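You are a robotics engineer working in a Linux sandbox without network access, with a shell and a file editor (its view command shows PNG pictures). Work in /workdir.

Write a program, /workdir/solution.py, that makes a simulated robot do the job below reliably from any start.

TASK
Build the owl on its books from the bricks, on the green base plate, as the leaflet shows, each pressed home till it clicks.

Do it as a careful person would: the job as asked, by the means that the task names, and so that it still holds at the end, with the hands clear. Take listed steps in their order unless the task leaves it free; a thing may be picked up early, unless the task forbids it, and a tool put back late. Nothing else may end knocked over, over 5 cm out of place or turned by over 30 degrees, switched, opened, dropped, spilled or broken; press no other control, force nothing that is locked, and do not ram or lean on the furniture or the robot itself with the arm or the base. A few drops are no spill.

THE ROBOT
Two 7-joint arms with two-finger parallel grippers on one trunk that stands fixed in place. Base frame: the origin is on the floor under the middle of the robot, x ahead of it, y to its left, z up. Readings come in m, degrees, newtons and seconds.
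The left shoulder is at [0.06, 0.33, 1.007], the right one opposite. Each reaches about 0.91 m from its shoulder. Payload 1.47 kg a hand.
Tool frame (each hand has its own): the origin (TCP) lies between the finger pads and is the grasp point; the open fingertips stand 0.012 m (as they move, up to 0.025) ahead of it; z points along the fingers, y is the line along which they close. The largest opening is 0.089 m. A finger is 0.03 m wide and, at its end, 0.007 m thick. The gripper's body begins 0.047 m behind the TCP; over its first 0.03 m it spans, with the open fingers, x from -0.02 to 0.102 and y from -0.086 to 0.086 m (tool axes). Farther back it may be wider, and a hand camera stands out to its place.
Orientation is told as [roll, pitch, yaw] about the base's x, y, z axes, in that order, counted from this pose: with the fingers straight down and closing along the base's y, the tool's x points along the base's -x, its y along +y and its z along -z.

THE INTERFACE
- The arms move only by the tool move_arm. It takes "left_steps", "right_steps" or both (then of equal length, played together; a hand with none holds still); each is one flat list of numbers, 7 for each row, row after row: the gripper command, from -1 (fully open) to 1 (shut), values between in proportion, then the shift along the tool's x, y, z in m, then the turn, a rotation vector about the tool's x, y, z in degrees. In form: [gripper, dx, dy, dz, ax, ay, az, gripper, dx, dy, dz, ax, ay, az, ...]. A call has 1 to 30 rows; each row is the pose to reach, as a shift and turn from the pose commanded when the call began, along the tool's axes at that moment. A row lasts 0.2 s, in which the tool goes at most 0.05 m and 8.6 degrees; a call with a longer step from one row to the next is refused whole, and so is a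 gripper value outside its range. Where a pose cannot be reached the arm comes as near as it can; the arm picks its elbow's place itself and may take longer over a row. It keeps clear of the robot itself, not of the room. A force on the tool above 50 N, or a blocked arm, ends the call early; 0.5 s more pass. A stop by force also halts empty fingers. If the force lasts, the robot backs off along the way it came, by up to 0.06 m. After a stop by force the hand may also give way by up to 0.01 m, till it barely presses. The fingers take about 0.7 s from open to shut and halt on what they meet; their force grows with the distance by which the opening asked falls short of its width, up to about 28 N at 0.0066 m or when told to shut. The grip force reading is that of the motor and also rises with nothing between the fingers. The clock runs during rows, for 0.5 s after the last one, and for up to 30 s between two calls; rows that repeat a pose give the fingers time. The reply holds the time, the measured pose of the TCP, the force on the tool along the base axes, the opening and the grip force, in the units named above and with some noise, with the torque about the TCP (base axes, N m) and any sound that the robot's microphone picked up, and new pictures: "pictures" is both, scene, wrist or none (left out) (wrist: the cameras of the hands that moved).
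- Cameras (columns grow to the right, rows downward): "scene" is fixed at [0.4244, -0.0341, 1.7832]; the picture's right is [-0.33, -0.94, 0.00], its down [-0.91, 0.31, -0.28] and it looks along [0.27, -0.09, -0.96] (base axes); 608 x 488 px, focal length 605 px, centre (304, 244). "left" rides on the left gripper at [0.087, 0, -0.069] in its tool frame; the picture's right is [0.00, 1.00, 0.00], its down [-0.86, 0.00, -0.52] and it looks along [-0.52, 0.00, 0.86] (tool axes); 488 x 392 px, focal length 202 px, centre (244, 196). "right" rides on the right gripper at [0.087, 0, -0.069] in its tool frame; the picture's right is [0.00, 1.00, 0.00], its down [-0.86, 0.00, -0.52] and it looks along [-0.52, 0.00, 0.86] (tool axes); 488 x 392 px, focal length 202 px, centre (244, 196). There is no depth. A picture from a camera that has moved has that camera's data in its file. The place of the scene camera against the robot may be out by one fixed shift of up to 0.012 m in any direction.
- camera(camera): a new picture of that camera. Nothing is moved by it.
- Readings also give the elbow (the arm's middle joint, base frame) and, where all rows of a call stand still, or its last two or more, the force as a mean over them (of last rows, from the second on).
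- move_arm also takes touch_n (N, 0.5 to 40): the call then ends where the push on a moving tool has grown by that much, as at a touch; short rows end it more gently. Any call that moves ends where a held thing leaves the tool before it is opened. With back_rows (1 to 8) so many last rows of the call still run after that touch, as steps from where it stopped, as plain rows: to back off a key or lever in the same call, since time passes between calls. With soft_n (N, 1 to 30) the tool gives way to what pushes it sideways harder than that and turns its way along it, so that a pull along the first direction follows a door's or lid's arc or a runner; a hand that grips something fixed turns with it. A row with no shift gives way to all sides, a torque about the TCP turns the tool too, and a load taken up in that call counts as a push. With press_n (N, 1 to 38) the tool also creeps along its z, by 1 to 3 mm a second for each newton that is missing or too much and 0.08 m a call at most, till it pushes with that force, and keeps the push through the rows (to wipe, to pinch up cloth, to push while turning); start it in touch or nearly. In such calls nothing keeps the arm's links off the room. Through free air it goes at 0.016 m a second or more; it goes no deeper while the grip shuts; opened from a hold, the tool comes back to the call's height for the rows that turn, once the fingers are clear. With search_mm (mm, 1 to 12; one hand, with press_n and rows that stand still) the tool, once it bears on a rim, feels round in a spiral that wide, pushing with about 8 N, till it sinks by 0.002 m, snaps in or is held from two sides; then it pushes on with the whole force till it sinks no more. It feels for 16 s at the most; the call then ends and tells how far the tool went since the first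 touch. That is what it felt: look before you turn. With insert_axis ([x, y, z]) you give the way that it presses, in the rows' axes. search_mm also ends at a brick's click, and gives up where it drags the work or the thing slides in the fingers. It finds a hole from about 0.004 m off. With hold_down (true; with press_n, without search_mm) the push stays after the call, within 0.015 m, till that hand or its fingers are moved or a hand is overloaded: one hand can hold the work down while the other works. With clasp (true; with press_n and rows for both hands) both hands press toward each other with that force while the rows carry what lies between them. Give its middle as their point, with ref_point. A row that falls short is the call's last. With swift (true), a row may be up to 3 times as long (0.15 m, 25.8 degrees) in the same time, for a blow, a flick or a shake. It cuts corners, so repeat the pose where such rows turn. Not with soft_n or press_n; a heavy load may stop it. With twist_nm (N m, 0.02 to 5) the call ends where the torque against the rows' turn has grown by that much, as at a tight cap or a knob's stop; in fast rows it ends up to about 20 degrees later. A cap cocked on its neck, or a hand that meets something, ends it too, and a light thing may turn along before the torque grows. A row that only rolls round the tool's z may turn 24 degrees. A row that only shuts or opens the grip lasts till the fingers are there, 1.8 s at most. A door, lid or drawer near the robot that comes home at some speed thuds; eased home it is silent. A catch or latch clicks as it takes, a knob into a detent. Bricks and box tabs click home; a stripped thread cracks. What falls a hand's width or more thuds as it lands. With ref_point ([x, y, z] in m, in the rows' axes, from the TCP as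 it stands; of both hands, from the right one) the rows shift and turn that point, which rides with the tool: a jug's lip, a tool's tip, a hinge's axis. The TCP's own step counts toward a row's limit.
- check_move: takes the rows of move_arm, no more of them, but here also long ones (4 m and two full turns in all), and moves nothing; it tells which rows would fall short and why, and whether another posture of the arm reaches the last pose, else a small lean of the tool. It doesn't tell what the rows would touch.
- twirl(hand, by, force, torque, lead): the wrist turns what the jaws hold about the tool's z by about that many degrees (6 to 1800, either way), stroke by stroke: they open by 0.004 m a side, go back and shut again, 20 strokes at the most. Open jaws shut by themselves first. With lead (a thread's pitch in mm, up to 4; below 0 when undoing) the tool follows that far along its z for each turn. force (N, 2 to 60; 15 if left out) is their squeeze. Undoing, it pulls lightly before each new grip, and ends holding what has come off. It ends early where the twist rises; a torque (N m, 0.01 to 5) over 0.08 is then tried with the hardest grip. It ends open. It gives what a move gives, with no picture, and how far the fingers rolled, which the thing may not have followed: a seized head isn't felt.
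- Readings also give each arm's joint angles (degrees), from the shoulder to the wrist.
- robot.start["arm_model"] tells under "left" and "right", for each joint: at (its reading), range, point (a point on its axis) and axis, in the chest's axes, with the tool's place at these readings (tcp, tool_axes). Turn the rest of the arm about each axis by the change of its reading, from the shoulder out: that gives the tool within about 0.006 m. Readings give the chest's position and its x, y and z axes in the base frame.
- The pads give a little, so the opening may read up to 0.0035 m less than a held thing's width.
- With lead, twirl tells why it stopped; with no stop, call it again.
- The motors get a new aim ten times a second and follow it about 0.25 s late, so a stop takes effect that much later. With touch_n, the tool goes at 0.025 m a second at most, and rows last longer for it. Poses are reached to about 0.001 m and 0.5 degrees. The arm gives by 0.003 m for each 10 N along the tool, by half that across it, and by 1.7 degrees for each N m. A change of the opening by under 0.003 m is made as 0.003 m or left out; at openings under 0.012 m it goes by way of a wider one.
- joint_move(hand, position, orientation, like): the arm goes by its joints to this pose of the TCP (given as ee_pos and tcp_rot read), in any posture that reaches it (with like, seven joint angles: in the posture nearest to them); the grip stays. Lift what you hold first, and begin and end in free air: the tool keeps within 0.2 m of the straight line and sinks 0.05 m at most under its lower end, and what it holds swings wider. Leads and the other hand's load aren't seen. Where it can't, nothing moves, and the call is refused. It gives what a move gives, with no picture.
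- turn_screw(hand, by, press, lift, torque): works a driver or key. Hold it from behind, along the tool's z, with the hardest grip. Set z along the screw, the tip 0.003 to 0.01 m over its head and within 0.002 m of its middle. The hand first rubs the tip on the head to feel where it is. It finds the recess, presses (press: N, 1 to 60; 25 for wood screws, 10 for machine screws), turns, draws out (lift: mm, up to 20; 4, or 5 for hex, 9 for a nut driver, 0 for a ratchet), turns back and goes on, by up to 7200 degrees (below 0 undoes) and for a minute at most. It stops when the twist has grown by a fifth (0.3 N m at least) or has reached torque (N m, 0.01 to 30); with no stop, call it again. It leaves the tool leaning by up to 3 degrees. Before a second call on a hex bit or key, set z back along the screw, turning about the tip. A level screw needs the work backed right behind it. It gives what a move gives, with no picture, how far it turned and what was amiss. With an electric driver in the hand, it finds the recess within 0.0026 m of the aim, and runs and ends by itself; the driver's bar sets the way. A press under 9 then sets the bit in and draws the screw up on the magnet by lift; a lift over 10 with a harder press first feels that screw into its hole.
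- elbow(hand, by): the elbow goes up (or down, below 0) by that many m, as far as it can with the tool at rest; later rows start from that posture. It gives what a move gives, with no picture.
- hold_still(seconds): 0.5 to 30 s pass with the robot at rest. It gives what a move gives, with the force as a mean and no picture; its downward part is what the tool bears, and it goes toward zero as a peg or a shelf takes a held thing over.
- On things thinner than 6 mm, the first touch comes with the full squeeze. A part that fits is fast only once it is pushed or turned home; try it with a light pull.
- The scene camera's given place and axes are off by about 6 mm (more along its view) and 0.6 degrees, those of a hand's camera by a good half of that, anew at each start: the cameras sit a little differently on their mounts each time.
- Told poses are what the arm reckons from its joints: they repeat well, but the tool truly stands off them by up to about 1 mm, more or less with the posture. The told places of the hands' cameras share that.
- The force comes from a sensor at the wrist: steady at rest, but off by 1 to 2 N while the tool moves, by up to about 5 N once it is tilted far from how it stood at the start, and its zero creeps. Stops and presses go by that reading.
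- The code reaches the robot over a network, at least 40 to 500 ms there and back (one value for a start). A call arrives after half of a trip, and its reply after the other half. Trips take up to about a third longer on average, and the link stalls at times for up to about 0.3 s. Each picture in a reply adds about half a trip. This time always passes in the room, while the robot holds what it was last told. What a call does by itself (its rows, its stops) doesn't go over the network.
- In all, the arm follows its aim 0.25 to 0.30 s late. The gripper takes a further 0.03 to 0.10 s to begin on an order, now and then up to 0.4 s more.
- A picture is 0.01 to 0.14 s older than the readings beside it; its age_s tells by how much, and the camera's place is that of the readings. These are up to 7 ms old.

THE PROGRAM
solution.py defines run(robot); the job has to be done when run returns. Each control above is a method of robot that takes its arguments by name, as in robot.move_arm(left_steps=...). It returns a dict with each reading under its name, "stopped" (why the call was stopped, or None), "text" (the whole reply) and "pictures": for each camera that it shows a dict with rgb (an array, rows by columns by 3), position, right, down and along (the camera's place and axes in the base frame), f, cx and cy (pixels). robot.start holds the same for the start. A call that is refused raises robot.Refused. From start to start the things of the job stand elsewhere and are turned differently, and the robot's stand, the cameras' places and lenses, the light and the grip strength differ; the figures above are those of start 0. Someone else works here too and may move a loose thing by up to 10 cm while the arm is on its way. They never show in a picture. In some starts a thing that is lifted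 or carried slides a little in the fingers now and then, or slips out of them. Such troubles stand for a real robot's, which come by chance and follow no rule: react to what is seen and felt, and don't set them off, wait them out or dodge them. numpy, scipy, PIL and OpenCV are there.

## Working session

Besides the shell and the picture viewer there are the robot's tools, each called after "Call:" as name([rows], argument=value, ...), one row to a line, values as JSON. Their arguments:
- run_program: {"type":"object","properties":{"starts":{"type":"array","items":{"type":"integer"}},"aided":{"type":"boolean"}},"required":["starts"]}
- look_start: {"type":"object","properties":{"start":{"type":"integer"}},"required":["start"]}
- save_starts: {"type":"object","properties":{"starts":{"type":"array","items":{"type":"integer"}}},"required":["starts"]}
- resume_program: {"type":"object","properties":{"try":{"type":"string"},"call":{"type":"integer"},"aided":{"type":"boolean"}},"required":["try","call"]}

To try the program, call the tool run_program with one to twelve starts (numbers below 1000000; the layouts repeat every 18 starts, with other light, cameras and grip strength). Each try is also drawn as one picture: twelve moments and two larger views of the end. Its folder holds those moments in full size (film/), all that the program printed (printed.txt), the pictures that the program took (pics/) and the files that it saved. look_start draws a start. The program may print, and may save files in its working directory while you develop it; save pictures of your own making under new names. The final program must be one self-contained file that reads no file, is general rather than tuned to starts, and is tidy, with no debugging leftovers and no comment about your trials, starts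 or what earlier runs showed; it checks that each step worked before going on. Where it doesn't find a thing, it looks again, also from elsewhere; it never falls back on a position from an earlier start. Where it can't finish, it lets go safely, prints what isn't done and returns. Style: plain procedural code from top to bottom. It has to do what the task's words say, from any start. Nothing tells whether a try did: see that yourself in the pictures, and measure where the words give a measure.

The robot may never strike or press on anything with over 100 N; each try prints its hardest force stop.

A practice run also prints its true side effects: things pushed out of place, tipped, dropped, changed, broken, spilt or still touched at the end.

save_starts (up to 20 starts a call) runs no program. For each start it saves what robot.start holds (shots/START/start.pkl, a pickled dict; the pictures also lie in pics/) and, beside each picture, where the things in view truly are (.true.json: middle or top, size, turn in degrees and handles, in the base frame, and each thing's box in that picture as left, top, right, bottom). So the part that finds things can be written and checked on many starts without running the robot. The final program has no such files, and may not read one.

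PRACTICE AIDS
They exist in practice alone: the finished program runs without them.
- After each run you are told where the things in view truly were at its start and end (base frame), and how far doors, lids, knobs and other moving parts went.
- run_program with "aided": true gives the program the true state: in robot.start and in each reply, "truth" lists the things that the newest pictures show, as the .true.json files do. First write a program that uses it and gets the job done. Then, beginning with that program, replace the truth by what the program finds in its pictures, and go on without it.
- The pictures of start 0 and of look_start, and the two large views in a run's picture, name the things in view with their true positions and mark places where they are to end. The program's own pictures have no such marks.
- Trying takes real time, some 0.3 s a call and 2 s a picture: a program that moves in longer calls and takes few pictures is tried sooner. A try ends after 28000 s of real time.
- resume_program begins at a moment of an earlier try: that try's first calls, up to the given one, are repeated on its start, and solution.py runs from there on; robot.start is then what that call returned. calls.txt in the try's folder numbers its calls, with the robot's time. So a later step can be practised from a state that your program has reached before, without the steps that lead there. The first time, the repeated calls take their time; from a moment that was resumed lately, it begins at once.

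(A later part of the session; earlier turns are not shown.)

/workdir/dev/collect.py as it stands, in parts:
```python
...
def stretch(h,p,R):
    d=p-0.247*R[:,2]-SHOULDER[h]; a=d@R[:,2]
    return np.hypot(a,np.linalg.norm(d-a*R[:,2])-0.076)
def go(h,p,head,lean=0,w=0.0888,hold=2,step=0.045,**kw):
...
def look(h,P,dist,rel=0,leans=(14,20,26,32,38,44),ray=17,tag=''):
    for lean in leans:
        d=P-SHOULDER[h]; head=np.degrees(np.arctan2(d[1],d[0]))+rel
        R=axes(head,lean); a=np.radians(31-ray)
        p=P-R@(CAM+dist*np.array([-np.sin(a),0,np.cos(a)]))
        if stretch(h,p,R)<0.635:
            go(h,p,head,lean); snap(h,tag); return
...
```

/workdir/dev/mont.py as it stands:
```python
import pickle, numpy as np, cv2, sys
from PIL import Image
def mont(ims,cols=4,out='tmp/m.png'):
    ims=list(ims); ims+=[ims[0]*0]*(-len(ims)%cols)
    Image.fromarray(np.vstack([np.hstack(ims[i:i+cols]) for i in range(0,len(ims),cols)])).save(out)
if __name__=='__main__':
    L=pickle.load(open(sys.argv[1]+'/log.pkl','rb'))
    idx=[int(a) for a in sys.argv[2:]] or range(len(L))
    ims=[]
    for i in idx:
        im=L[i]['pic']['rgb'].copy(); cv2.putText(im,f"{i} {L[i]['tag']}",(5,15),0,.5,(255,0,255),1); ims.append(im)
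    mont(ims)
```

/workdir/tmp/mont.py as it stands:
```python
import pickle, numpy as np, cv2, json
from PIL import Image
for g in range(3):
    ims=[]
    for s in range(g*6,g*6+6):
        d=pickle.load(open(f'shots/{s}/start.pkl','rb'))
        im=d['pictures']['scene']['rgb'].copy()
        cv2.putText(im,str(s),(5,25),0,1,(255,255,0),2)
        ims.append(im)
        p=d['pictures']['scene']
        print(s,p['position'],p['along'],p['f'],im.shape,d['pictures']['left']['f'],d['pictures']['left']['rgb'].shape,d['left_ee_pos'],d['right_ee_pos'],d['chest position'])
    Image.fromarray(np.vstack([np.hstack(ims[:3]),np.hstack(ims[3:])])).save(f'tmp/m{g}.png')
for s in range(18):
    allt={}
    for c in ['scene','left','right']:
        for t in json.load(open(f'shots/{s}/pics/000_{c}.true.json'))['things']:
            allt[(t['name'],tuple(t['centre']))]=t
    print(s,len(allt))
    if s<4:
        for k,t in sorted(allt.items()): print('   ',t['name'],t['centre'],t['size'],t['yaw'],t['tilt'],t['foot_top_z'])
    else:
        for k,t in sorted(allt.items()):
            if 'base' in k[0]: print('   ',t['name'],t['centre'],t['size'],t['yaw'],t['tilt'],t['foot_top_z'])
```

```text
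truly, at the start (base frame, m): green base plate middle [0.532, -0.024, 0.748], turned 158.0 degrees; blue two-by-three brick middle [0.507, -0.27, 0.754], turned 79.0 degrees; blue two-by-three brick middle [0.568, -0.437, 0.754], turned 140.0 degrees; red two-by-four brick middle [0.576, 0.227, 0.754], turned -86.0 degrees; orange one-by-three building plate middle [0.493, 0.098, 0.748], turned 39.0 degrees; brown two-by-two building plate middle [0.569, -0.301, 0.748], turned 85.0 degrees; orange one-by-three building plate middle [0.706, 0.327, 0.748], turned 30.0 degrees; brown two-by-four brick middle [0.608, -0.188, 0.754], turned 149.0 degrees; brown two-by-two brick middle [0.462, -0.212, 0.754], turned -156.0 degrees; white two-by-two brick middle [0.431, -0.403, 0.754], turned 147.0 degrees; brown two-by-two brick middle [0.582, -0.378, 0.754], turned 115.0 degrees; brown two-by-two sloped brick middle [0.523, 0.344, 0.754], turned -144.0 degrees; white two-by-two brick middle [0.631, -0.311, 0.754], turned -80.0 degrees; brown two-by-two sloped brick middle [0.571, 0.112, 0.754], turned 94.0 degrees; orange two-by-three building plate middle [0.64, 0.142, 0.748], turned 84.0 degrees; brown two-by-four building plate middle [0.696, 0.18, 0.748], turned 78.0 degrees
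truly, at the end (base frame, m): green base plate middle [0.532, -0.024, 0.748], turned 158.0 degrees; blue two-by-three brick middle [0.507, -0.27, 0.754], turned 79.0 degrees; blue two-by-three brick middle [0.568, -0.437, 0.754], turned 140.0 degrees; red two-by-four brick middle [0.576, 0.227, 0.754], turned -86.0 degrees; orange one-by-three building plate middle [0.493, 0.098, 0.748], turned 39.0 degrees; brown two-by-two building plate middle [0.569, -0.301, 0.748], turned 85.0 degrees; orange one-by-three building plate middle [0.706, 0.327, 0.748], turned 30.0 degrees; brown two-by-four brick middle [0.608, -0.188, 0.754], turned 149.0 degrees; brown two-by-two brick middle [0.462, -0.212, 0.754], turned -156.0 degrees; white two-by-two brick middle [0.431, -0.403, 0.754], turned 147.0 degrees; brown two-by-two brick middle [0.582, -0.378, 0.754], turned 115.0 degrees; brown two-by-two sloped brick middle [0.523, 0.344, 0.754], turned -144.0 degrees; white two-by-two brick middle [0.631, -0.311, 0.754], turned -80.0 degrees; brown two-by-two sloped brick middle [0.571, 0.112, 0.754], turned 94.0 degrees; orange two-by-three building plate middle [0.64, 0.142, 0.748], turned 84.0 degrees; brown two-by-four building plate middle [0.696, 0.18, 0.748], turned 78.0 degrees
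 0 [  9.  -1.  10. 127.   1.  40.  -0.] None
left [0.381 0.175 0.94 ] -26 14 err [ 0.5  0.3 -0.2] [ 0.  -0.1  0. ] str 0.271 rel 0 [ 15. -31.  10. 154.   8.  43.  -6.] None
left [ 0.532 -0.016  0.841] -87 0 err [-0.5  0.1 -0.9] [ 0.1  0.2 -0. ] str 0.516 rel -50 [ 25.  30.  13.  98.  -8.  53. -45.] None
left [ 0.526 -0.019  0.841] -37 0 err [-0.4 -0.1  0. ] [ 0.1  0.1 -0. ] str 0.512 rel 0 [32. 29.  5. 99. -3. 52.  2.] None
left [ 0.524 -0.026  0.841] 13 0 err [ 0.3  0.1 -0.2] [-0.2 -0.1  0.1] str 0.514 rel 50 [40. 30. -3. 98.  2. 52. 49.] None
left [0.489 0.1   0.816] -28 0 err [-0.5 -0.7  1. ] [0.1 0.  0.2] str 0.415 rel 0 [ 27.  16.   1. 124.  -1.  40.   1.] None
left [0.701 0.327 0.816] 0 0 err [ 1.4 -0.9  0.3] [ 0.1 -0.  -0.4] str 0.570 rel 0 [  8.  43. -10.  80.   8.  57.  -5.] None
left [0.518 0.344 0.822] 2 0 err [ 0.1 -1.2 -0.3] [-0.1  0.2 -0.1] str 0.389 rel 0 [ 11.  11. -13. 130.   4.  40.  -3.] None
left [0.3  0.6  1.08] 50 0 err [-2.6 -0.4 -0.7] [ 0.1 -0.1  0.2] str 0.426 rel 1 [-11. -28. -29. 121. -13.  84.  14.] None
right [ 0.376 -0.391  0.94 ] -11 14 err [-0.   0.3  0.4] [ 0.3  0.1 -0.3] str 0.244 rel 0 [ 15. -43. -25. 159. -24.  50.  19.] None
right [ 0.535 -0.395  0.94 ] -8 14 err [0.2 0.2 0.2] [-0.3 -0.3  0.1] str 0.378 rel 0 [ 28.  -7. -35. 132.  -7.  39.   5.] None
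right [ 0.536 -0.21   0.94 ] 14 14 err [ 0.1 -0.   0.8] [ 0.2  0.1 -0.1] str 0.390 rel 0 [ 38.  -3. -23. 130.  -2.  40.   2.] None
right [ 0.378 -0.217  0.94 ] 20 14 err [ 0.3 -1.  -0.3] [ 0.2  0.1 -0. ] str 0.256 rel 0 [ 37. -37. -17. 157. -15.  45.  11.] None
right [ 0.524 -0.022  0.841] -17 0 err [-0.8  0.9  0.2] [-0.2 -0.1  0.3] str 0.488 rel -50 [ 43.  25. -10. 106.   5.  50.  47.] None
right [ 0.525 -0.028  0.841] 33 0 err [ 0.1 -0.2 -0.3] [ 0.1  0.3 -0.2] str 0.486 rel 0 [ 34.  24.  -2. 106.   1.  50.  -1.] None
right [ 0.531 -0.032  0.841] 83 0 err [-0.2 -0.1 -0.4] [-0.  -0.1  0. ] str 0.487 rel 50 [ 26.  25.   7. 106.  -4.  49. -48.] None
right [ 0.564 -0.301  0.816] 3 0 err [ 0.3 -0.   0.4] [ 0.1 -0.1 -0.1] str 0.433 rel 0 [ 15.  19. -12. 120.   6.  42.  -4.] None
right [ 0.426 -0.402  0.822] -11 0 err [-1.  -0.3  0.1] [-0.  -0.2 -0.1] str 0.302 rel 0 [  9.  -4. -20. 148.  -2.  35.   2.] None
right [ 0.626 -0.311  0.822] 2 0 err [ 0.4  1.2 -0.6] [-0.   0.4  0.2] str 0.497 rel 0 [ 14.  29. -14. 103.   9.  49.  -6.] None
right [ 0.3  -0.6   1.08] -50 0 err [-1.9  0.1 -1.3] [-0.1 -0.2  0. ] str 0.426 rel -1 [ -8. -28. -32. 121. -14.  84.  16.] None
49.12517976760864

start 15: the program ran to its end; ended at 72 s after 47 calls; force stops 0; side effects: none; picture: runs/005_start15/film.png
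truly, at the start (base frame, m): green base plate middle [0.512, 0.062, 0.758], turned -48.0 degrees; blue two-by-three brick middle [0.528, -0.229, 0.765], turned 93.0 degrees; blue two-by-three brick middle [0.538, -0.299, 0.765], turned 69.0 degrees; red two-by-four brick middle [0.479, 0.352, 0.765], turned -85.0 degrees; orange one-by-three building plate middle [0.394, 0.234, 0.758], turned 104.0 degrees; brown two-by-two building plate middle [0.468, -0.21, 0.758], turned -66.0 degrees; orange one-by-three building plate middle [0.4, 0.33, 0.758], turned -37.0 degrees; brown two-by-four brick middle [0.586, -0.167, 0.765], turned -83.0 degrees; brown two-by-two brick middle [0.638, -0.185, 0.765], turned -20.0 degrees; white two-by-two brick middle [0.684, -0.275, 0.765], turned 18.0 degrees; brown two-by-two brick middle [0.482, -0.428, 0.765], turned -130.0 degrees; brown two-by-two sloped brick middle [0.571, 0.355, 0.765], turned 137.0 degrees; white two-by-two brick middle [0.521, -0.153, 0.765], turned -86.0 degrees; brown two-by-two sloped brick middle [0.618, 0.21, 0.765], turned -98.0 degrees; orange two-by-three building plate middle [0.558, 0.203, 0.758], turned 98.0 degrees; brown two-by-four building plate middle [0.487, 0.224, 0.758], turned -17.0 degrees
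truly, at the end (base frame, m): green base plate middle [0.512, 0.062, 0.758], turned -48.0 degrees; blue two-by-three brick middle [0.528, -0.229, 0.765], turned 93.0 degrees; blue two-by-three brick middle [0.538, -0.299, 0.765], turned 69.0 degrees; red two-by-four brick middle [0.479, 0.352, 0.765], turned -85.0 degrees; orange one-by-three building plate middle [0.394, 0.234, 0.758], turned 104.0 degrees; brown two-by-two building plate middle [0.468, -0.21, 0.758], turned -66.0 degrees; orange one-by-three building plate middle [0.4, 0.33, 0.758], turned -37.0 degrees; brown two-by-four brick middle [0.586, -0.167, 0.765], turned -83.0 degrees; brown two-by-two brick middle [0.638, -0.185, 0.765], turned -20.0 degrees; white two-by-two brick middle [0.684, -0.275, 0.765], turned 18.0 degrees; brown two-by-two brick middle [0.482, -0.428, 0.765], turned -130.0 degrees; brown two-by-two sloped brick middle [0.571, 0.355, 0.765], turned 137.0 degrees; white two-by-two brick middle [0.521, -0.153, 0.765], turned -86.0 degrees; brown two-by-two sloped brick middle [0.618, 0.21, 0.765], turned -98.0 degrees; orange two-by-three building plate middle [0.558, 0.203, 0.758], turned 98.0 degrees; brown two-by-four building plate middle [0.487, 0.224, 0.758], turned -17.0 degrees
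 -1.1] [ 0.2 -0.  -0. ] str 0.367 rel 0 [ 27. -10. -16. 135.  -4.  41.   3.] None
left [0.357 0.25  0.95 ] -15 14 err [0.2 1.2 0.4] [ 0.1  0.2 -0.2] str 0.240 rel 0 [ 27. -45. -12. 160. -11.  51.   8.] None
left [0.511 0.07  0.851] -81 0 err [-0.5 -1.1  0.4] [ 0.1  0.  -0. ] str 0.454 rel -50 [ 46.  18. -17. 114.   7.  48. -55.] None
left [0.505 0.066 0.851] -31 0 err [ 0.2 -0.   0.7] [ 0.   0.  -0.3] str 0.451 rel 0 [ 54.  19. -25. 115.  10.  48.  -8.] None
left [0.504 0.059 0.851] 19 0 err [0.8 0.2 0. ] [-0.2 -0.1  0.3] str 0.453 rel 50 [ 62.  21. -33. 114.  15.  49.  40.] None
left [0.39  0.235 0.826] -16 0 err [-1.3 -0.2 -0.2] [ 0.1 -0.1 -0.2] str 0.273 rel 0 [ 53. -12. -38. 154. -13.  37.  10.] None
left [0.395 0.33  0.826] 0 0 err [-0.1  0.5 -0.5] [ 0.1 -0.2  0.3] str 0.267 rel 0 [ 44. -15. -46. 155. -19.  37.  14.] None
left [0.566 0.355 0.833] 3 0 err [ 0.5 -0.5 -0.5] [-0.1  0.3 -0.2] str 0.439 rel 0 [ 39.  24. -45. 117.  23.  48. -16.] None
left [0.3  0.6  1.08] 50 0 err [-1.   0.1 -0.9] [0.  0.  0.2] str 0.428 rel 1 [ 17. -38. -46. 119. -26.  90.  28.] None
right [ 0.354 -0.32   0.95 ] 2 14 err [-0.6  0.1 -0.8] [-0.1 -0.   0.2] str 0.229 rel 0 [ 13. -49. -11. 162. -11.  52.   9.] None
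right [ 0.514 -0.32   0.95 ] 1 14 err [0.1 0.3 0.1] [-0.1 -0.1  0.2] str 0.360 rel 0 [ 17. -11. -16. 136.  -5.  41.   4.] None
right [ 0.52  -0.135  0.95 ] 23 14 err [-0.1 -0.3  0.8] [ 0.2 -0.1 -0.4] str 0.400 rel 0 [ 28.  -3.  -5. 127.  -0.  41.   1.] None
right [ 0.364 -0.143  0.95 ] 32 14 err [ 0.2 -1.3  0.3] [-0.   0.4  0.1] str 0.279 rel 0 [ 33. -32.  -2. 153.  -1.  45.   0.] None
right [0.504 0.063 0.851] -9 0 err [-0.   0.5 -0.1] [ 0.2 -0.2  0.1] str 0.524 rel -50 [35. 30.  8. 95. -5. 54. 54.] None
right [0.506 0.057 0.851] 41 0 err [-0.1 -0.2  0.7] [-0.1 -0.2  0.1] str 0.522 rel 0 [ 28.  31.  16.  96. -10.  55.   6.] None
right [0.512 0.054 0.851] 91 0 err [0.1 0.4 0.3] [-0.1 -0.  -0.1] str 0.526 rel 50 [ 20.  33.  25.  94. -16.  56. -40.] None
right [ 0.464 -0.211  0.826] 16 0 err [0.1 0.2 0.3] [0.1 0.  0.1] str 0.351 rel 0 [  6.   4.  11. 138.  -1.  38.   1.] None
right [ 0.679 -0.275  0.833] 5 0 err [ 0.4 -0.5 -0.7] [-0.   0.1  0.3] str 0.551 rel 0 [ 2. 38.  4. 87. -3. 56.  2.] None
right [ 0.517 -0.155  0.833] 21 0 err [ 0.4  1.1 -0.4] [-0.1  0.1 -0.3] str 0.421 rel 0 [ 10.  15.  12. 122.  -4.  43.   4.] None
right [ 0.3  -0.6   1.08] -50 0 err [ 0.5 -0.1  0.6] [-0.1 -0.2 -0.1] str 0.429 rel -1 [-24. -24. -19. 121.  -8.  82.   9.] None
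49.20987367630005

start 17: the program ran to its end; ended at 83 s after 47 calls; force stops 0; side effects: none; picture: runs/005_start17/film.png
truly, at the start (base frame, m): green base plate middle [0.491, 0.095, 0.743], turned -72.0 degrees; blue two-by-three brick middle [0.545, -0.161, 0.75], turned 91.0 degrees; blue two-by-three brick middle [0.674, -0.269, 0.75], turned 85.0 degrees; red two-by-four brick middle [0.429, 0.385, 0.75], turned -75.0 degrees; orange one-by-three building plate middle [0.462, 0.247, 0.743], turned -127.0 degrees; brown two-by-two building plate middle [0.484, -0.157, 0.743], turned 141.0 degrees; orange one-by-three building plate middle [0.522, 0.237, 0.743], turned -78.0 degrees; brown two-by-four brick middle [0.604, -0.1, 0.75], turned -85.0 degrees; brown two-by-two brick middle [0.68, -0.169, 0.75], turned -65.0 degrees; white two-by-two brick middle [0.52, -0.282, 0.75], turned 110.0 degrees; brown two-by-two brick middle [0.506, -0.358, 0.75], turned -24.0 degrees; brown two-by-two sloped brick middle [0.553, 0.466, 0.75], turned -127.0 degrees; white two-by-two brick middle [0.54, -0.084, 0.75], turned -88.0 degrees; brown two-by-two sloped brick middle [0.625, 0.199, 0.75], turned -23.0 degrees; orange two-by-three building plate middle [0.65, 0.293, 0.743], turned 77.0 degrees; brown two-by-four building plate middle [0.495, 0.359, 0.743], turned 92.0 degrees
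truly, at the end (base frame, m): green base plate middle [0.491, 0.095, 0.743], turned -72.0 degrees; blue two-by-three brick middle [0.545, -0.161, 0.75], turned 91.0 degrees; blue two-by-three brick middle [0.674, -0.269, 0.75], turned 85.0 degrees; red two-by-four brick middle [0.429, 0.385, 0.75], turned -75.0 degrees; orange one-by-three building plate middle [0.462, 0.247, 0.743], turned -127.0 degrees; brown two-by-two building plate middle [0.484, -0.157, 0.743], turned 141.0 degrees; orange one-by-three building plate middle [0.522, 0.237, 0.743], turned -78.0 degrees; brown two-by-four brick middle [0.604, -0.1, 0.75], turned -85.0 degrees; brown two-by-two brick middle [0.68, -0.169, 0.75], turned -65.0 degrees; white two-by-two brick middle [0.52, -0.282, 0.75], turned 110.0 degrees; brown two-by-two brick middle [0.506, -0.358, 0.75], turned -24.0 degrees; brown two-by-two sloped brick middle [0.553, 0.466, 0.75], turned -127.0 degrees; white two-by-two brick middle [0.54, -0.084, 0.75], turned -88.0 degrees; brown two-by-two sloped brick middle [0.625, 0.199, 0.75], turned -23.0 degrees; orange two-by-three building plate middle [0.65, 0.293, 0.743], turned 77.0 degrees; brown two-by-four building plate middle [0.495, 0.359, 0.743], turned 92.0 degrees
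278 0.935] -11 14 err [-0.2  1.1 -0.8] [-0.2 -0.1 -0.1] str 0.207 rel 0 [ 28. -54. -17. 166. -19.  53.  14.] None
left [0.489 0.103 0.836] -79 0 err [-0.9 -0.6  0.5] [-0.3 -0.1 -0.3] str 0.415 rel -50 [ 56.  15. -29. 124.  11.  44. -59.] None
left [0.484 0.099 0.836] -29 0 err [ 0.9 -0.1  0.2] [0.  0.1 0.2] str 0.415 rel 0 [ 65.  16. -37. 124.  14.  44. -10.] None
left [0.483 0.092 0.836] 21 0 err [-0.5  0.5  0. ] [ 0.  -0.1  0. ] str 0.416 rel 50 [ 73.  19. -46. 123.  19.  45.  37.] None
left [0.458 0.248 0.811] -12 0 err [-0.3 -0.3  0.8] [ 0.2 -0.  -0.1] str 0.334 rel 0 [ 61.   6. -49. 142.   7.  35.  -5.] None
left [0.517 0.238 0.811] -11 0 err [ 0.3 -0.  -0.6] [ 0.1 -0.   0.1] str 0.394 rel 0 [ 56.  19. -46. 128.  21.  40. -15.] None
left [0.549 0.465 0.818] 15 0 err [ 0.6  0.2 -0.5] [-0.2  0.1  0.2] str 0.436 rel 0 [ 31.  29. -50. 118.  30.  47. -21.] None
left [0.3  0.6  1.08] 50 0 err [-0.3  0.   1. ] [ 0.2 -0.1 -0.2] str 0.429 rel 1 [ 17. -38. -46. 119. -27.  90.  28.] None
right [ 0.334 -0.294  0.935] 8 14 err [-1.4 -0.4 -0. ] [-0.1 -0.1  0.2] str 0.205 rel 0 [-138.   62.  147.  165.  -37.   62.   29.] None
right [ 0.494 -0.291  0.935] 5 14 err [0.7 0.5 0.5] [ 0.  -0.   0.1] str 0.338 rel 0 [-117.   23.  125.  140.  -29.   43.   22.] None
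right [ 0.501 -0.106  0.935] 27 14 err [-0.2  0.1 -0.9] [-0.1  0.2 -0.1] str 0.391 rel 0 [-89.   4. 117. 129.  -6.  39.   5.] None
right [ 0.347 -0.116  0.935] 37 14 err [ 0.3 -0.5  0.3] [ 0.1 -0.  -0.2] str 0.269 rel 0 [-105.   37.  143.  153.  -31.   47.   24.] None
right [0.483 0.096 0.836] -5 0 err [-0.7  0.6 -0.5] [0.  0.3 0. ] str 0.530 rel -50 [-107.  -38.  145.   93.   26.   57.   35.] None
right [0.485 0.089 0.836] 45 0 err [-0.   0.1  0.3] [-0.1 -0.4  0.1] str 0.526 rel 0 [-111.  -36.  150.   94.   21.   55.  -13.] None
right [0.492 0.087 0.836] 95 0 err [ 0.1 -0.2  0.1] [0.4 0.  0.1] str 0.528 rel 50 [-113.  -36.  152.   94.   20.   55.  -63.] None
right [ 0.48  -0.159  0.811] 22 0 err [-0.  -0.1  1. ] [-0.2  0.1  0. ] str 0.382 rel 0 [-104.  -19.  126.  130.   24.   41.  -17.] None
right [ 0.515 -0.282  0.818] 6 0 err [ 0.1 -0.8  0.8] [ 0.1 -0.3 -0.1] str 0.385 rel 0 [-116.  -21.  122.  130.   27.   42.  -19.] None
right [ 0.536 -0.086  0.818] 27 0 err [-0.6  0.8 -1.4] [-0.4  0.2  0.1] str 0.464 rel 0 [-112.  -32.  135.  111.   29.   50.  -19.] None
right [ 0.3  -0.6   1.08] -50 0 err [-0.4 -1.5 -0.9] [ 0.1 -0.  -0.1] str 0.429 rel -1 [-152.   46.  130.  118.  -34.   95.   35.] None
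56.08574914932251
```

```bash
cd /workdir
python3 dev/mont.py runs/005_start6 1 2 3 4 11 12 13 14
```

```text
(no output)
```

View /workdir/tmp/m.png

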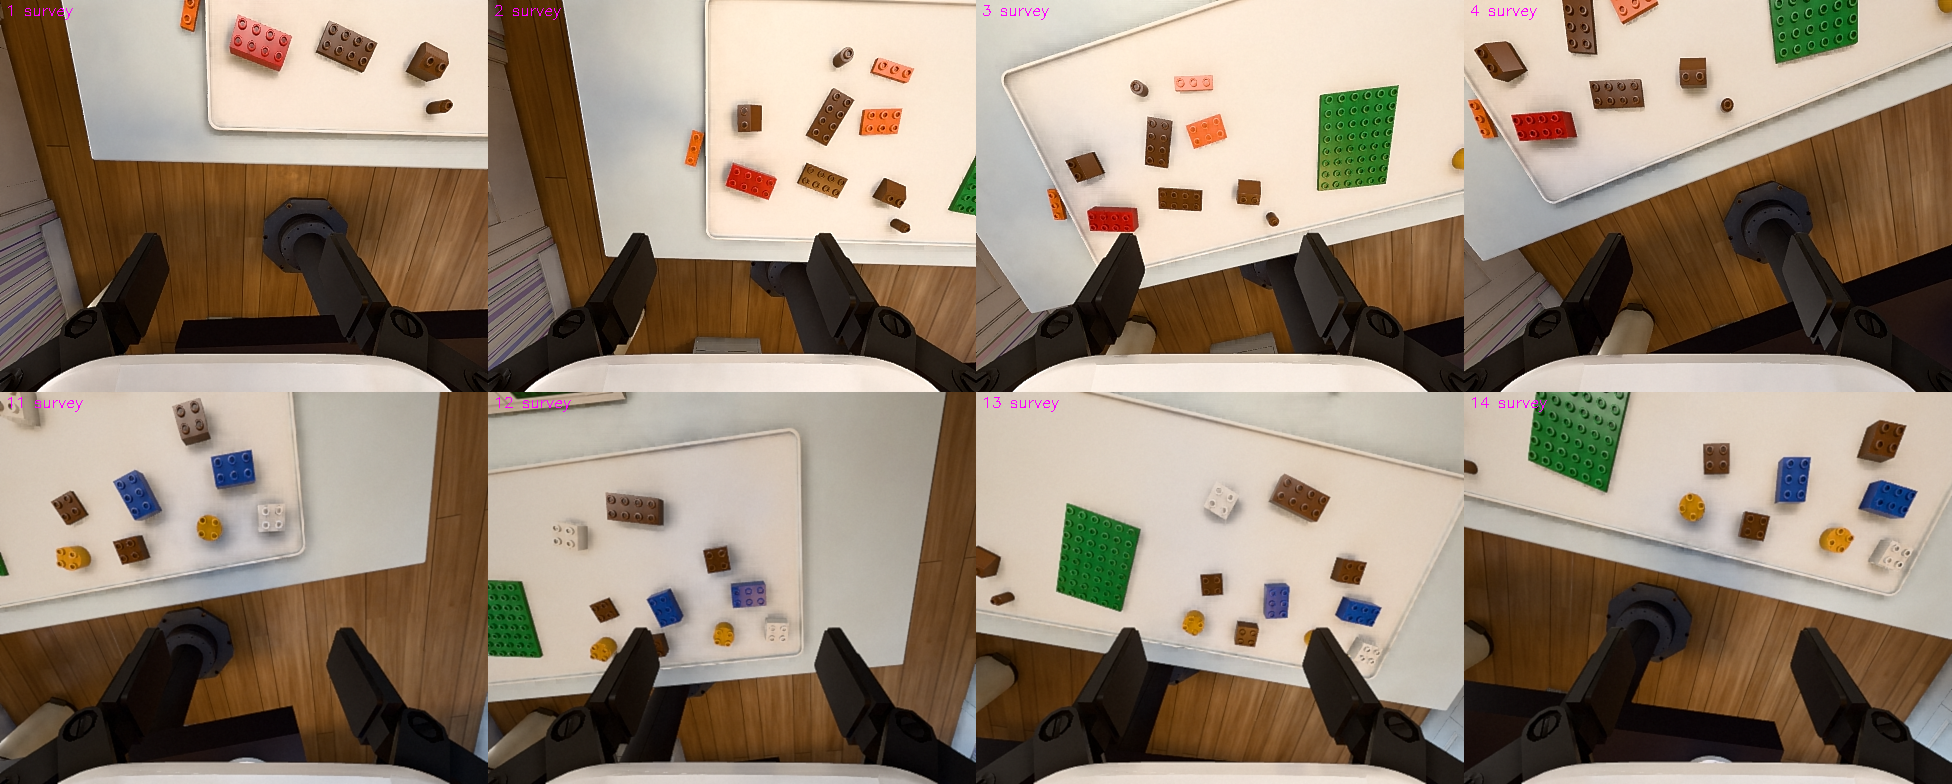

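```bash
cd /workdir; cat > tmp/b.py <<'E'
import pickle, numpy as np, cv2,sys
sys.path.insert(0,'dev')
from mont import mont
L=pickle.load(open('runs/004_start1/log.pkl','rb'))
def c(im,u,v,r=60,g=0.5):
    im=im[v-r:v+r,u-r:u+r]
    return (255*(cv2.resize(im,(600,600),interpolation=cv2.INTER_CUBIC).clip(0,255)/255.)**g).astype('u1')
im=np.mean([L[i]['pic']['rgb'] for i in (0,2,3,6,8)],0).astype('f4')
mont([c(im,135,285),c(im,365,285)],2)
E
python3 tmp/b.py
```

```text
(no output)
```

View /workdir/tmp/m.png

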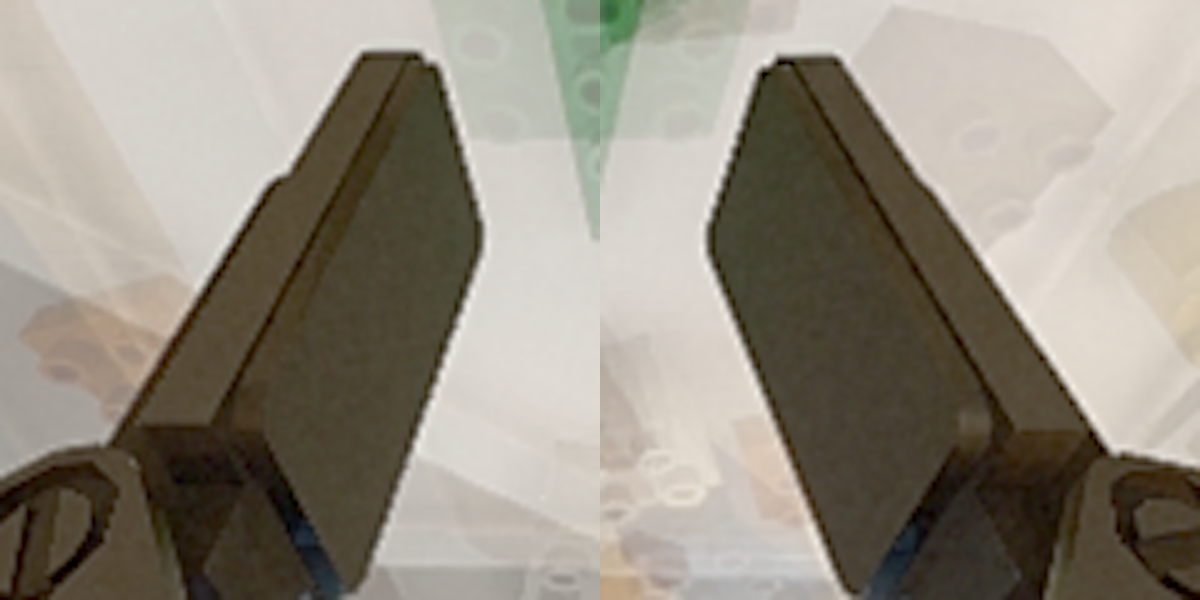

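```bash
cd /workdir; cat > dev/p1_model.py <<'E'
"""Builds the leaflet's brick owl on the green base plate.

Things are found by drawing their models into the hand cameras' pictures and fitting the drawings.
Poses are 4x4 matrices in the base frame; lengths are in metres and angles in degrees.
"""
from functools import lru_cache
from itertools import product

import cv2
import numpy as np
from scipy import sparse
from scipy.spatial import ConvexHull
from scipy.spatial.transform import Rotation

# ---------------------------------------------------------------- the bricks and the leaflet

MM = 0.001
PITCH, BRICK, PLATE = 0.016, 0.0192, 0.0064
STUD_HEIGHT, STUD_RADIUS, BORE_RADIUS = 0.0042, 0.0047, 0.0031
SIDE_PLAY, SLOPE_LIP = 0.0002, 0.0034

# Colour, shape, studs along the part's x and y, height. A slope falls toward its +x.
KINDS = {
    "base plate": ("green", "box", 8, 6, PLATE),
    "blue 2x3 brick": ("blue", "box", 3, 2, BRICK),
    "red 2x4 brick": ("red", "box", 4, 2, BRICK),
    "orange 1x3 plate": ("orange", "box", 1, 3, PLATE),
    "orange 2x3 plate": ("orange", "box", 2, 3, PLATE),
    "brown 2x2 plate": ("brown", "box", 2, 2, PLATE),
    "brown 2x4 plate": ("brown", "box", 4, 2, PLATE),
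    "brown 2x2 brick": ("brown", "box", 2, 2, BRICK),
    "brown 2x4 brick": ("brown", "box", 4, 2, BRICK),
    "brown slope": ("brown", "slope", 2, 2, BRICK),
    "brown round brick": ("brown", "round", 1, 1, BRICK),
    "white 2x2 brick": ("white", "box", 2, 2, BRICK),
    "yellow round brick": ("yellow", "round", 2, 2, BRICK),
}

# Leaflet steps 2 to 12, one layer each: kind, middle (in studs from the base plate's middle), turn.
# The owl faces the base plate's -y.
LAYERS = [
    [("blue 2x3 brick", -1.5, 0, 0), ("blue 2x3 brick", 1.5, 0, 0)],
    [("red 2x4 brick", 0, 0, 0)],
    [("brown 2x2 plate", 0, 0, 0), ("orange 1x3 plate", -1.5, -0.5, 0), ("orange 1x3 plate", 1.5, -0.5, 0)],
    [("brown 2x4 brick", 0, 0, 0)],
    [("white 2x2 brick", 0, 0, 0), ("brown 2x2 brick", -2, 0, 0), ("brown 2x2 brick", 2, 0, 0)],
    [("white 2x2 brick", 0, 0, 0), ("brown slope", -2, 0, 180), ("brown slope", 2, 0, 0)],
    [("orange 2x3 plate", 0, -0.5, 0)],
    [("brown 2x4 plate", 0, 0, 0)],
    [("yellow round brick", -1, 0, 0), ("yellow round brick", 1, 0, 0)],
    [("brown 2x4 plate", 0, 0, 0)],
    [("brown round brick", -1.5, -0.5, 0), ("brown round brick", 1.5, -0.5, 0)],
]

# ---------------------------------------------------------------- the robot

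HANDS = ("left", "right")
SIDE = {"left": 1, "right": -1}
SHOULDER = {hand: np.array([0.06, 0.33 * SIDE[hand], 1.007]) for hand in HANDS}
POINTING_DOWN = np.diag([-1.0, 1.0, -1.0])
CAMERA_ON_TOOL = np.array([0.087, 0.0, -0.069])
FULL_OPENING = 0.0888
UP = np.array([0.0, 0.0, 1.0])


# ---------------------------------------------------------------- geometry

def wrap(angle, period=360.0):
    return (angle + period / 2) % period - period / 2


def frame(position=(0, 0, 0), axes=np.eye(3)):
    pose = np.eye(4)
    pose[:3, :3], pose[:3, 3] = axes, position
    return pose


def shift(x=0.0, y=0.0, z=0.0):
    return frame((x, y, z))


def turn(x=0.0, y=0.0, z=0.0):
    """The pose that turns by this rotation vector."""
    return frame(axes=cv2.Rodrigues(np.radians([float(x), float(y), float(z)]))[0])


def inverse(pose):
    return frame(-pose[:3, :3].T @ pose[:3, 3], pose[:3, :3].T)


def apply(pose, points):
    return np.asarray(points) @ pose[:3, :3].T + pose[:3, 3]


def direction(vector):
    return np.degrees(np.arctan2(vector[1], vector[0]))


def turn_of(pose):
    return Rotation.from_matrix(pose[:3, :3]).as_rotvec(degrees=True)


def apart(a, b):
    """Level distance between two poses."""
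    return np.linalg.norm(a[:2, 3] - b[:2, 3])


def tip_length(opening):
    """How far the fingertips stand ahead of the TCP: the fingers swing on 55 mm links."""
    return np.sqrt(0.055 ** 2 - (0.0355 - (FULL_OPENING - opening) / 2) ** 2) - 0.030


def convex_model(points, studs=(), groups=()):
    """A convex body with studs on it. Studs of one group are taken to look alike."""
    points = np.array(points, float)
    planes = np.unique(ConvexHull(points).equations.round(7) + 0.0, axis=0)
    faces = []
    for plane in planes:
        corners = np.flatnonzero(np.abs(points @ plane[:3] + plane[3]) < 1e-6)
        spokes = points[corners] - points[corners].mean(axis=0)
        angles = np.arctan2(spokes @ np.cross(plane[:3], spokes[0]), spokes @ spokes[0])
        faces.append(corners[np.argsort(angles)])
    studs = np.reshape(studs, (-1, 3))
    rim = [(STUD_RADIUS * np.cos(a), STUD_RADIUS * np.sin(a), STUD_HEIGHT) for a in np.arange(8) * np.pi / 4]
    shades = [130 if n[2] > 0.9 else 95 if n[2] > 0.1 else 40 + 35 * abs(n[0]) + 70 * abs(n[2]) for n in planes]
    shades += [65, 65, 65, 150, 10, 70] * len(set(groups))
    return {"points": points, "planes": planes, "faces": faces, "studs": studs, "groups": np.array(groups),
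            "shades": shades, "outline": np.vstack([points, (studs[:, None] + rim).reshape(-1, 3)])}


def half_size(kind):
    return np.array(KINDS[kind][2:4]) * PITCH / 2 - SIDE_PLAY


@lru_cache(maxsize=None)
def model_of(kind):
    """A part's model; its origin is the middle of its underside."""
    _, shape, nx, ny, height = KINDS[kind]
    a, b = half_size(kind)
    cells = list(product(range(1 if shape == "slope" else nx), range(ny)))
    if shape == "round":
        points = [(a * np.cos(t), a * np.sin(t), z) for t in np.arange(24) * np.pi / 12 for z in (0, height)]
    elif shape == "slope":
        points = [(x, y, z) for x, z in ((-a, 0), (a, 0), (a, SLOPE_LIP), (0, height), (-a, height)) for y in (-b, b)]
    else:
        points = list(product((-a, a), (-b, b), (0, height)))
    studs = [((i - (nx - 1) / 2) * PITCH, (j - (ny - 1) / 2) * PITCH, height) for i, j in cells]
    groups = [i // 2 * 3 + j // 2 if kind == "base plate" else 0 for i, j in cells]
    return convex_model(points, studs, groups)


def symmetry(kind):
    """The smallest turn about its upright axis after which a part is the same again."""
    _, shape, nx, ny, _ = KINDS[kind]
    if shape == "slope":
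        return 360
    if shape == "round" and nx == 1:
        return 15
    return 90 if nx == ny else 180


# Pad, tip and shank of the finger on the tool's +y side, from the middle of the pad's front edge.
FINGER_BLOCKS = [((-0.015, 0.015), (0.0, 0.002), (-0.037, 0.0)),
                 ((-0.016, 0.016), (0.002, 0.007), (-0.017, 0.0)),
                 ((-0.016, 0.016), (0.002, 0.0085), (-0.037, -0.017))]
FINGER_MODELS = [convex_model(list(product(*block))) for block in FINGER_BLOCKS]


def finger_items(tool, opening):
    poses = [tool @ turn(z=side) @ shift(0, opening / 2, tip_length(opening)) for side in (0, 180)]
    return [(FINGER_MODELS[block], pose) for pose in poses for block in (1, 2, 0)]
E
cat > dev/p2_fit.py <<'E'


# ---------------------------------------------------------------- drawing models and fitting them

def make_view(picture, correction=np.eye(4)):
    camera = frame(picture["position"], np.column_stack([picture["right"], picture["down"], picture["along"]]))
    camera = camera @ correction
    rgb = picture["rgb"].astype(np.float32)
    return {"rgb": rgb, "tones": 255 * ((rgb + 8) / 263) ** 0.7, "camera": camera, "to_camera": inverse(camera),
            "f": picture["f"], "centre": np.array([picture["cx"], picture["cy"]]) - 0.5,
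            "clear": np.ones(rgb.shape[:2], np.uint8)}


def project(view, points):
    local = apply(view["to_camera"], points)
    return view["centre"] + view["f"] * local[..., :2] / np.maximum(local[..., 2:], 0.01)


def on_level(view, pixels, z):
    """Where the rays through these pixels meet the level z."""
    slant = (np.asarray(pixels, float) - view["centre"]) / view["f"]
    rays = np.concatenate([slant, np.ones_like(slant[..., :1])], axis=-1) @ view["camera"][:3, :3].T
    eye = view["camera"][:3, 3]
    return eye + rays * (z - eye[2]) / np.minimum(rays[..., 2:], -0.02)


def window(view, items, margin):
    """The part of the picture (left, top, right, bottom) around these (model, pose) items."""
    pixels = np.vstack([project(view, apply(pose, model["outline"])) for model, pose in items])
    size = np.array(view["clear"].shape[::-1])
    low = np.clip(np.floor(pixels.min(axis=0)) - margin, 0, size - 4).astype(int)
    high = np.clip(np.ceil(pixels.max(axis=0)) + margin + 1, low + 4, size).astype(int)
    return (*low, *high)


def crop(image, box):
    return image[box[1]:box[3], box[0]:box[2]]


def stud_patches(studs, eye):
    """What an eye sees of each stud: three strips of its wall, its top, its bore and the bore's floor."""
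    sight = eye - studs
    toward = np.arctan2(sight[:, 1], sight[:, 0])[:, None]

    def arc(radius, angles, z):
        angles = toward + angles
        return studs[:, None] + np.stack([radius * np.cos(angles), radius * np.sin(angles), 0 * angles + z], axis=-1)

    patches = []
    for start in (-3, -1, 1):
        angles = (start + np.linspace(0, 2, 4)) * np.pi / 6
        patches.append(np.hstack([arc(STUD_RADIUS, angles, 0), arc(STUD_RADIUS, angles[::-1], STUD_HEIGHT)]))
    circle = np.arange(18) * np.pi / 9
    patches += [arc(STUD_RADIUS, circle, STUD_HEIGHT), arc(BORE_RADIUS, circle, STUD_HEIGHT)]
    slant = STUD_HEIGHT * np.hypot(sight[:, 0], sight[:, 1]) / np.maximum(sight[:, 2], 1e-4)
    lens = np.arccos(np.minimum(slant / (2 * BORE_RADIUS), 1))[:, None] * np.linspace(-1, 1, 7)
    patches.append(np.hstack([arc(BORE_RADIUS, lens, STUD_HEIGHT), arc(BORE_RADIUS, np.pi + lens, 0)]))
    return patches


def draw(view, items, box, zoom):
    """Draws the items, later ones in front, with a number for each patch of surface and 0 for the background."""
    canvas = np.zeros(((box[3] - box[1]) * zoom, (box[2] - box[0]) * zoom), np.int32)
    first = 1
    for model, pose in items:
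        def to_canvas(points):
            return np.rint(((project(view, apply(pose, points)) - box[:2] + 0.5) * zoom - 0.5) * 16).astype(np.int32)

        eye = apply(inverse(pose), view["camera"][:3, 3])
        corners = to_canvas(model["points"])
        facing = np.flatnonzero(model["planes"] @ np.append(eye, 1) > 0)
        polygons = [([corners[model["faces"][face]]], first + face) for face in facing]
        if len(model["studs"]):
            patches = [to_canvas(patch) for patch in stud_patches(model["studs"], eye)]
            studs = [(list(patch[model["groups"] == group]), first + len(model["faces"]) + 6 * group + number)
                     for number, patch in enumerate(patches) for group in range(model["groups"].max() + 1)]
            polygons = polygons + studs if eye[2] > model["studs"][0, 2] else studs + polygons
        for shapes, label in polygons:
            cv2.fillPoly(canvas, shapes, int(label), shift=4)
        first += len(model["shades"])
    return canvas


def paint(canvas, colours, zoom):
    return cv2.resize(np.take(colours, canvas, axis=0), None, fx=1 / zoom, fy=1 / zoom, interpolation=cv2.INTER_AREA)


def gradient_operator(rows, columns):
    """The sparse matrix that gives a flattened picture's smoothed slopes, across and then down."""
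    def band(size, weights):
        return sparse.diags(weights, [0, 1, 2], shape=(size - 2, size), dtype=np.float32)

    smooth, slope = [0.25, 0.5, 0.25], [-0.5, 0.0, 0.5]
    return sparse.vstack([sparse.kron(band(rows, smooth), band(columns, slope), "csr"),
                          sparse.kron(band(rows, slope), band(columns, smooth), "csr")], "csr")


def grown(mask, pixels):
    return cv2.dilate(mask.astype(np.uint8), np.ones((2 * pixels + 1, 2 * pixels + 1), np.uint8)) > 0


def filled_in(image, known, reach):
    """The image with its unknown pixels replaced by the known ones around them."""
    weight = known.astype(np.float32)[..., None] + 1e-5
    blend = cv2.GaussianBlur(image * weight, (0, 0), reach) / cv2.GaussianBlur(weight, (0, 0), reach)[..., None]
    return np.where(known[..., None], image, blend)


def refine(view, build, start, steps, spreads, rounds=6, zoom=4, clear=None):
    """Adjusts the numbers from which build() makes its items till their drawing matches the picture.

    Every patch gets the colour that suits it best, so light and glare don't matter. steps are changes that move
    the drawing by about half a pixel; spreads tell how far from zero each number is likely to be.
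    Returns the numbers and the share of the picture's edges there that the drawing explains.
    """
    values, steps, spreads = (np.array(numbers, float) for numbers in (start, steps, spreads))
    box = window(view, build(values), 8)
    image = crop(view["tones"], box)
    usable = ~grown(crop(view["clear"] if clear is None else clear, box) == 0, 1)
    rows, columns = usable.shape
    operator = gradient_operator(rows, columns)
    pixel = (np.arange(rows * zoom)[:, None] // zoom * columns + np.arange(columns * zoom) // zoom).ravel()
    explained = 0.0
    for _ in range(rounds):
        items = build(values)
        count = 1 + sum(len(model["shades"]) for model, _ in items)
        canvas = draw(view, items, box, zoom).ravel()
        drawn = np.flatnonzero(canvas)
        cover = sparse.csr_matrix((np.full(len(drawn), 1 / zoom ** 2, np.float32), (pixel[drawn], canvas[drawn])),
                                  shape=(rows * columns, count))
        body = np.asarray(cover.sum(axis=1), np.float32).reshape(rows, columns, 1)
        band = (grown(body[..., 0] > 0, 2) & usable)[1:-1, 1:-1].ravel()
        if band.sum() < 30:
            return values, 0.0
        slopes = operator[np.flatnonzero(np.tile(band, 2))]
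        background = filled_in(image, ~grown(body[..., 0] > 0, 2), 2.0)
        background = cv2.GaussianBlur(background, (0, 0), 1.0)
        target = slopes @ (image - (1 - body) * background).reshape(-1, 3)
        design = slopes @ cover
        mean = (cover.T @ image.reshape(-1, 3) + 0.01 * image.mean()) / (np.asarray(cover.sum(axis=0)).T + 0.01)
        weights = np.ones(len(target), np.float32)
        for _ in range(3):
            weighted = sparse.diags(weights) @ design
            gram = np.linalg.inv((design.T @ weighted).toarray() + 0.03 * np.eye(count))
            colours = (gram @ (weighted.T @ target + 0.03 * mean)).astype(np.float32)
            rest = target - design @ colours
            squares = (rest ** 2).sum(axis=1)
            noise = max(np.percentile(squares, 75), 3.0)
            used, weights = weights, 1 / (1 + squares / (12 * noise))
        explained = 1 - np.sqrt(squares).sum() / np.linalg.norm(slopes @ image.reshape(-1, 3), axis=1).sum()
        palette = np.column_stack([colours, np.zeros(count)]).astype(np.float32)
        palette[0] = (0, 0, 0, 1)
        effects = []
        for change in np.diag(steps):
            after, before = (paint(draw(view, build(values + sign * change), box, zoom), palette, zoom)
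                             for sign in (1, -1))
            effect = (after - before) / 2
            effect = slopes @ (effect[..., :3] + effect[..., 3:] * background).reshape(-1, 3)
            effects.append((effect - design @ (gram @ (weighted.T @ effect))).ravel())
        effects = np.array(effects)
        trusted = effects * np.repeat(used, 3) / (8 * noise)
        move = np.linalg.solve(trusted @ effects.T + np.diag((steps / spreads) ** 2),
                               trusted @ rest.ravel() - values * steps / spreads ** 2)
        values += steps * move / max(1.0, np.abs(move).max() / 4)
        if np.abs(move).max() < 0.1:
            break
    return values, explained


def edge_field(image, faint):
    """The direction of the edge at each pixel as a doubled angle, so that its sign and strength don't count."""
    across, down = (np.atleast_3d(cv2.Sobel(image, cv2.CV_32F, *order, scale=1 / 8)) for order in ((1, 0), (0, 1)))
    xx, yy, xy = (across ** 2).mean(axis=2), (down ** 2).mean(axis=2), (across * down).mean(axis=2)
    return np.dstack([xx - yy, 2 * xy]) / (xx + yy + faint ** 2)[..., None]


def sketch(view, items, box):
    """The items' edge field and silhouette."""
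    shades = [255] + [shade for model, _ in items for shade in model["shades"]]
    palette = np.column_stack([shades, np.arange(len(shades)) > 0]).astype(np.float32)
    picture = paint(draw(view, items, box, 3), palette, 3)
    return edge_field(np.ascontiguousarray(picture[..., 0]), 18.0), picture[..., 1]


def slide(field, pattern, box, reach):
    """Slides a pattern over a field around box; returns the best sum of products and its shift in pixels."""
    wide = (box[0] - reach, box[1] - reach, box[2] + reach, box[3] + reach)
    inner = (max(wide[0], 0), max(wide[1], 0), min(wide[2], field.shape[1]), min(wide[3], field.shape[0]))
    area = cv2.copyMakeBorder(crop(field, inner), inner[1] - wide[1], wide[3] - inner[3],
                              inner[0] - wide[0], wide[2] - inner[2], cv2.BORDER_CONSTANT)
    _, best, _, place = cv2.minMaxLoc(cv2.matchTemplate(area, pattern, cv2.TM_CCORR))
    return best, np.array(place) - reach
E
cat > dev/util.py <<'E'
import pickle, glob, numpy as np, cv2, time, sys, os
sys.path.insert(0,'/workdir/dev')
from mont import mont
def load(g,upto=9):
    src=''.join(open(f).read() for f in sorted(glob.glob('/workdir/dev/p[0-9]_*.py')) if int(os.path.basename(f)[1])<=upto)
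    open('/workdir/tmp/all.py','w').write(src)
    exec(compile(src,'/workdir/tmp/all.py','exec'),g)
def overlay(g,view,items,box=None,size=480,gamma=0.7):
    box=box or g['window'](view,items,10)
    z=max(1,size//max(box[2]-box[0],box[3]-box[1]))
    im=cv2.resize(g['crop'](view['rgb'],box),None,fx=z,fy=z,interpolation=cv2.INTER_CUBIC).clip(0,255)
    im=(255*(im/255)**gamma).astype('u1')
    c=g['draw'](view,items,box,z)
    e=(c!=np.roll(c,1,0))|(c!=np.roll(c,1,1))
    im[e]=(im[e]*0.45+np.array([0,255,255])*0.55).astype('u1')
    out=np.zeros((size,size,3),'u1'); im=im[:size,:size]; out[:im.shape[0],:im.shape[1]]=im
    return out
STARTS=[0,2,3,4,6,8,9,10,11,12,15,17]
def log5(s): return pickle.load(open(f'/workdir/runs/005_start{s}/log.pkl','rb'))
np.set_printoptions(precision=2,suppress=True,linewidth=160)
E
cat > tmp/c.py <<'E'
import sys; sys.path.insert(0,'dev')
from util import *
load(globals())
from scipy.optimize import least_squares
L=pickle.load(open('runs/004_start1/log.pkl','rb'))
M=model_of('base plate'); P0=shift(.498,.032,.745)@turn(z=-89)
def d6(x): return shift(*x[:3]*MM)@turn(*x[3:])
res=[];ims=[]
for l in L[:8]+L[12:13]:
    v=make_view(l['pic']); t=time.time()
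    if l['tag']!='cal': v['clear'][190:]=0
    box=window(v,[(M,P0)],3); e,s=sketch(v,[(M,P0)],box)
    sc,sh=slide(edge_field(v['tones'],3),e,box,12)
    P=P0.copy(); P[:3,3]=on_level(v,project(v,P0[:3,3])+sh,.745)
    x,ex=refine(v,lambda x:[(M,P@d6(x))],np.zeros(6),[.3,.3,.5,.4,.4,.3],[5,5,5,2,2,2],rounds=15)
    P=P@d6(x); print(sh,round(ex,2),P[:3,3]*1e3,turn_of(inverse(P0)@P),round(time.time()-t,2))
    res.append((v,P)); ims.append(overlay(globals(),v,[(M,P)],(170,70,290,190) if l['tag']!='cal' else (220,110,340,230)))
def f(x):
    C=d6(x[:6]); B=P0@d6(x[6:]); r=[]
    for v,P in res:
        w=dict(v); w['to_camera']=inverse(v['camera']@C)
        r.append((project(w,apply(B,M['studs']))-project(v,apply(P,M['studs']))).ravel())
    return np.concatenate(r+[[(x[8]+0.0)*100]])
s=least_squares(f,np.zeros(12)); print(s.x,np.sqrt((s.fun[:-1].reshape(len(res),-1)**2).mean(1)))
C=d6(s.x[:6])
for i in (0,3):
    l=L[i]; v=make_view(l['pic'],C); r=l['read']
    tool=frame(r['right_ee_pos'],Rotation.from_euler('xyz',r['right_tcp_rot'],degrees=True).as_matrix()@POINTING_DOWN)
    print((inverse(tool)@make_view(l['pic'])['camera']).round(4).tolist())
for b in((100,222,180,302),(310,222,390,302)): ims.append(overlay(globals(),v,finger_items(tool,.0888),b,gamma=.45))
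mont([ims[0],ims[8]]+ims[-2:],4)
E
python3 tmp/c.py
```

```text
[5 0] 0.44 [501.32  33.02 746.93] [ 0.11  0.26 -0.71] 0.48
[ 3 -1] 0.45 [501.61  33.63 746.91] [ 0.38  0.36 -0.64] 0.29
[4 0] 0.51 [501.47  30.34 746.63] [ 0.37  0.19 -0.71] 0.7
[5 0] 0.46 [499.19  28.47 746.89] [ 0.27 -0.14 -0.71] 0.56
[ 4 -1] 0.49 [499.89  27.92 746.49] [ 0.56 -0.18 -0.71] 0.69
[5 0] 0.5 [496.5   28.45 746.75] [ 0.2  -0.38 -0.69] 0.46
[5 0] 0.42 [494.7   30.43 746.52] [-0.14 -0.24 -0.67] 0.53
[ 3 -1] 0.49 [494.16  29.96 745.41] [-0.47 -0.15 -0.66] 0.55
[ 6 -2] 0.17 [501.3   33.2  746.15] [-1.64 -0.6  -0.36] 0.68
[-3.16 -0.43  2.15 -0.28 -0.09 -0.22  0.2  -0.06  0.   -0.31 -0.18 -0.42] [0.32 0.11 0.17 0.24 0.17 0.18 0.18 0.12 0.7 ]
[[0.0007, -0.8554, -0.5178, 0.0863], [1.0, -0.0, 0.0013, 0.0005], [-0.0011, -0.5178, 0.8554, -0.0696], [0.0, 0.0, 0.0, 1.0]]
[[0.0007, -0.856, -0.517, 0.0867], [1.0, 0.0003, 0.0007, 0.0005], [-0.0005, -0.517, 0.856, -0.0694], [0.0, 0.0, 0.0, 1.0]]
```

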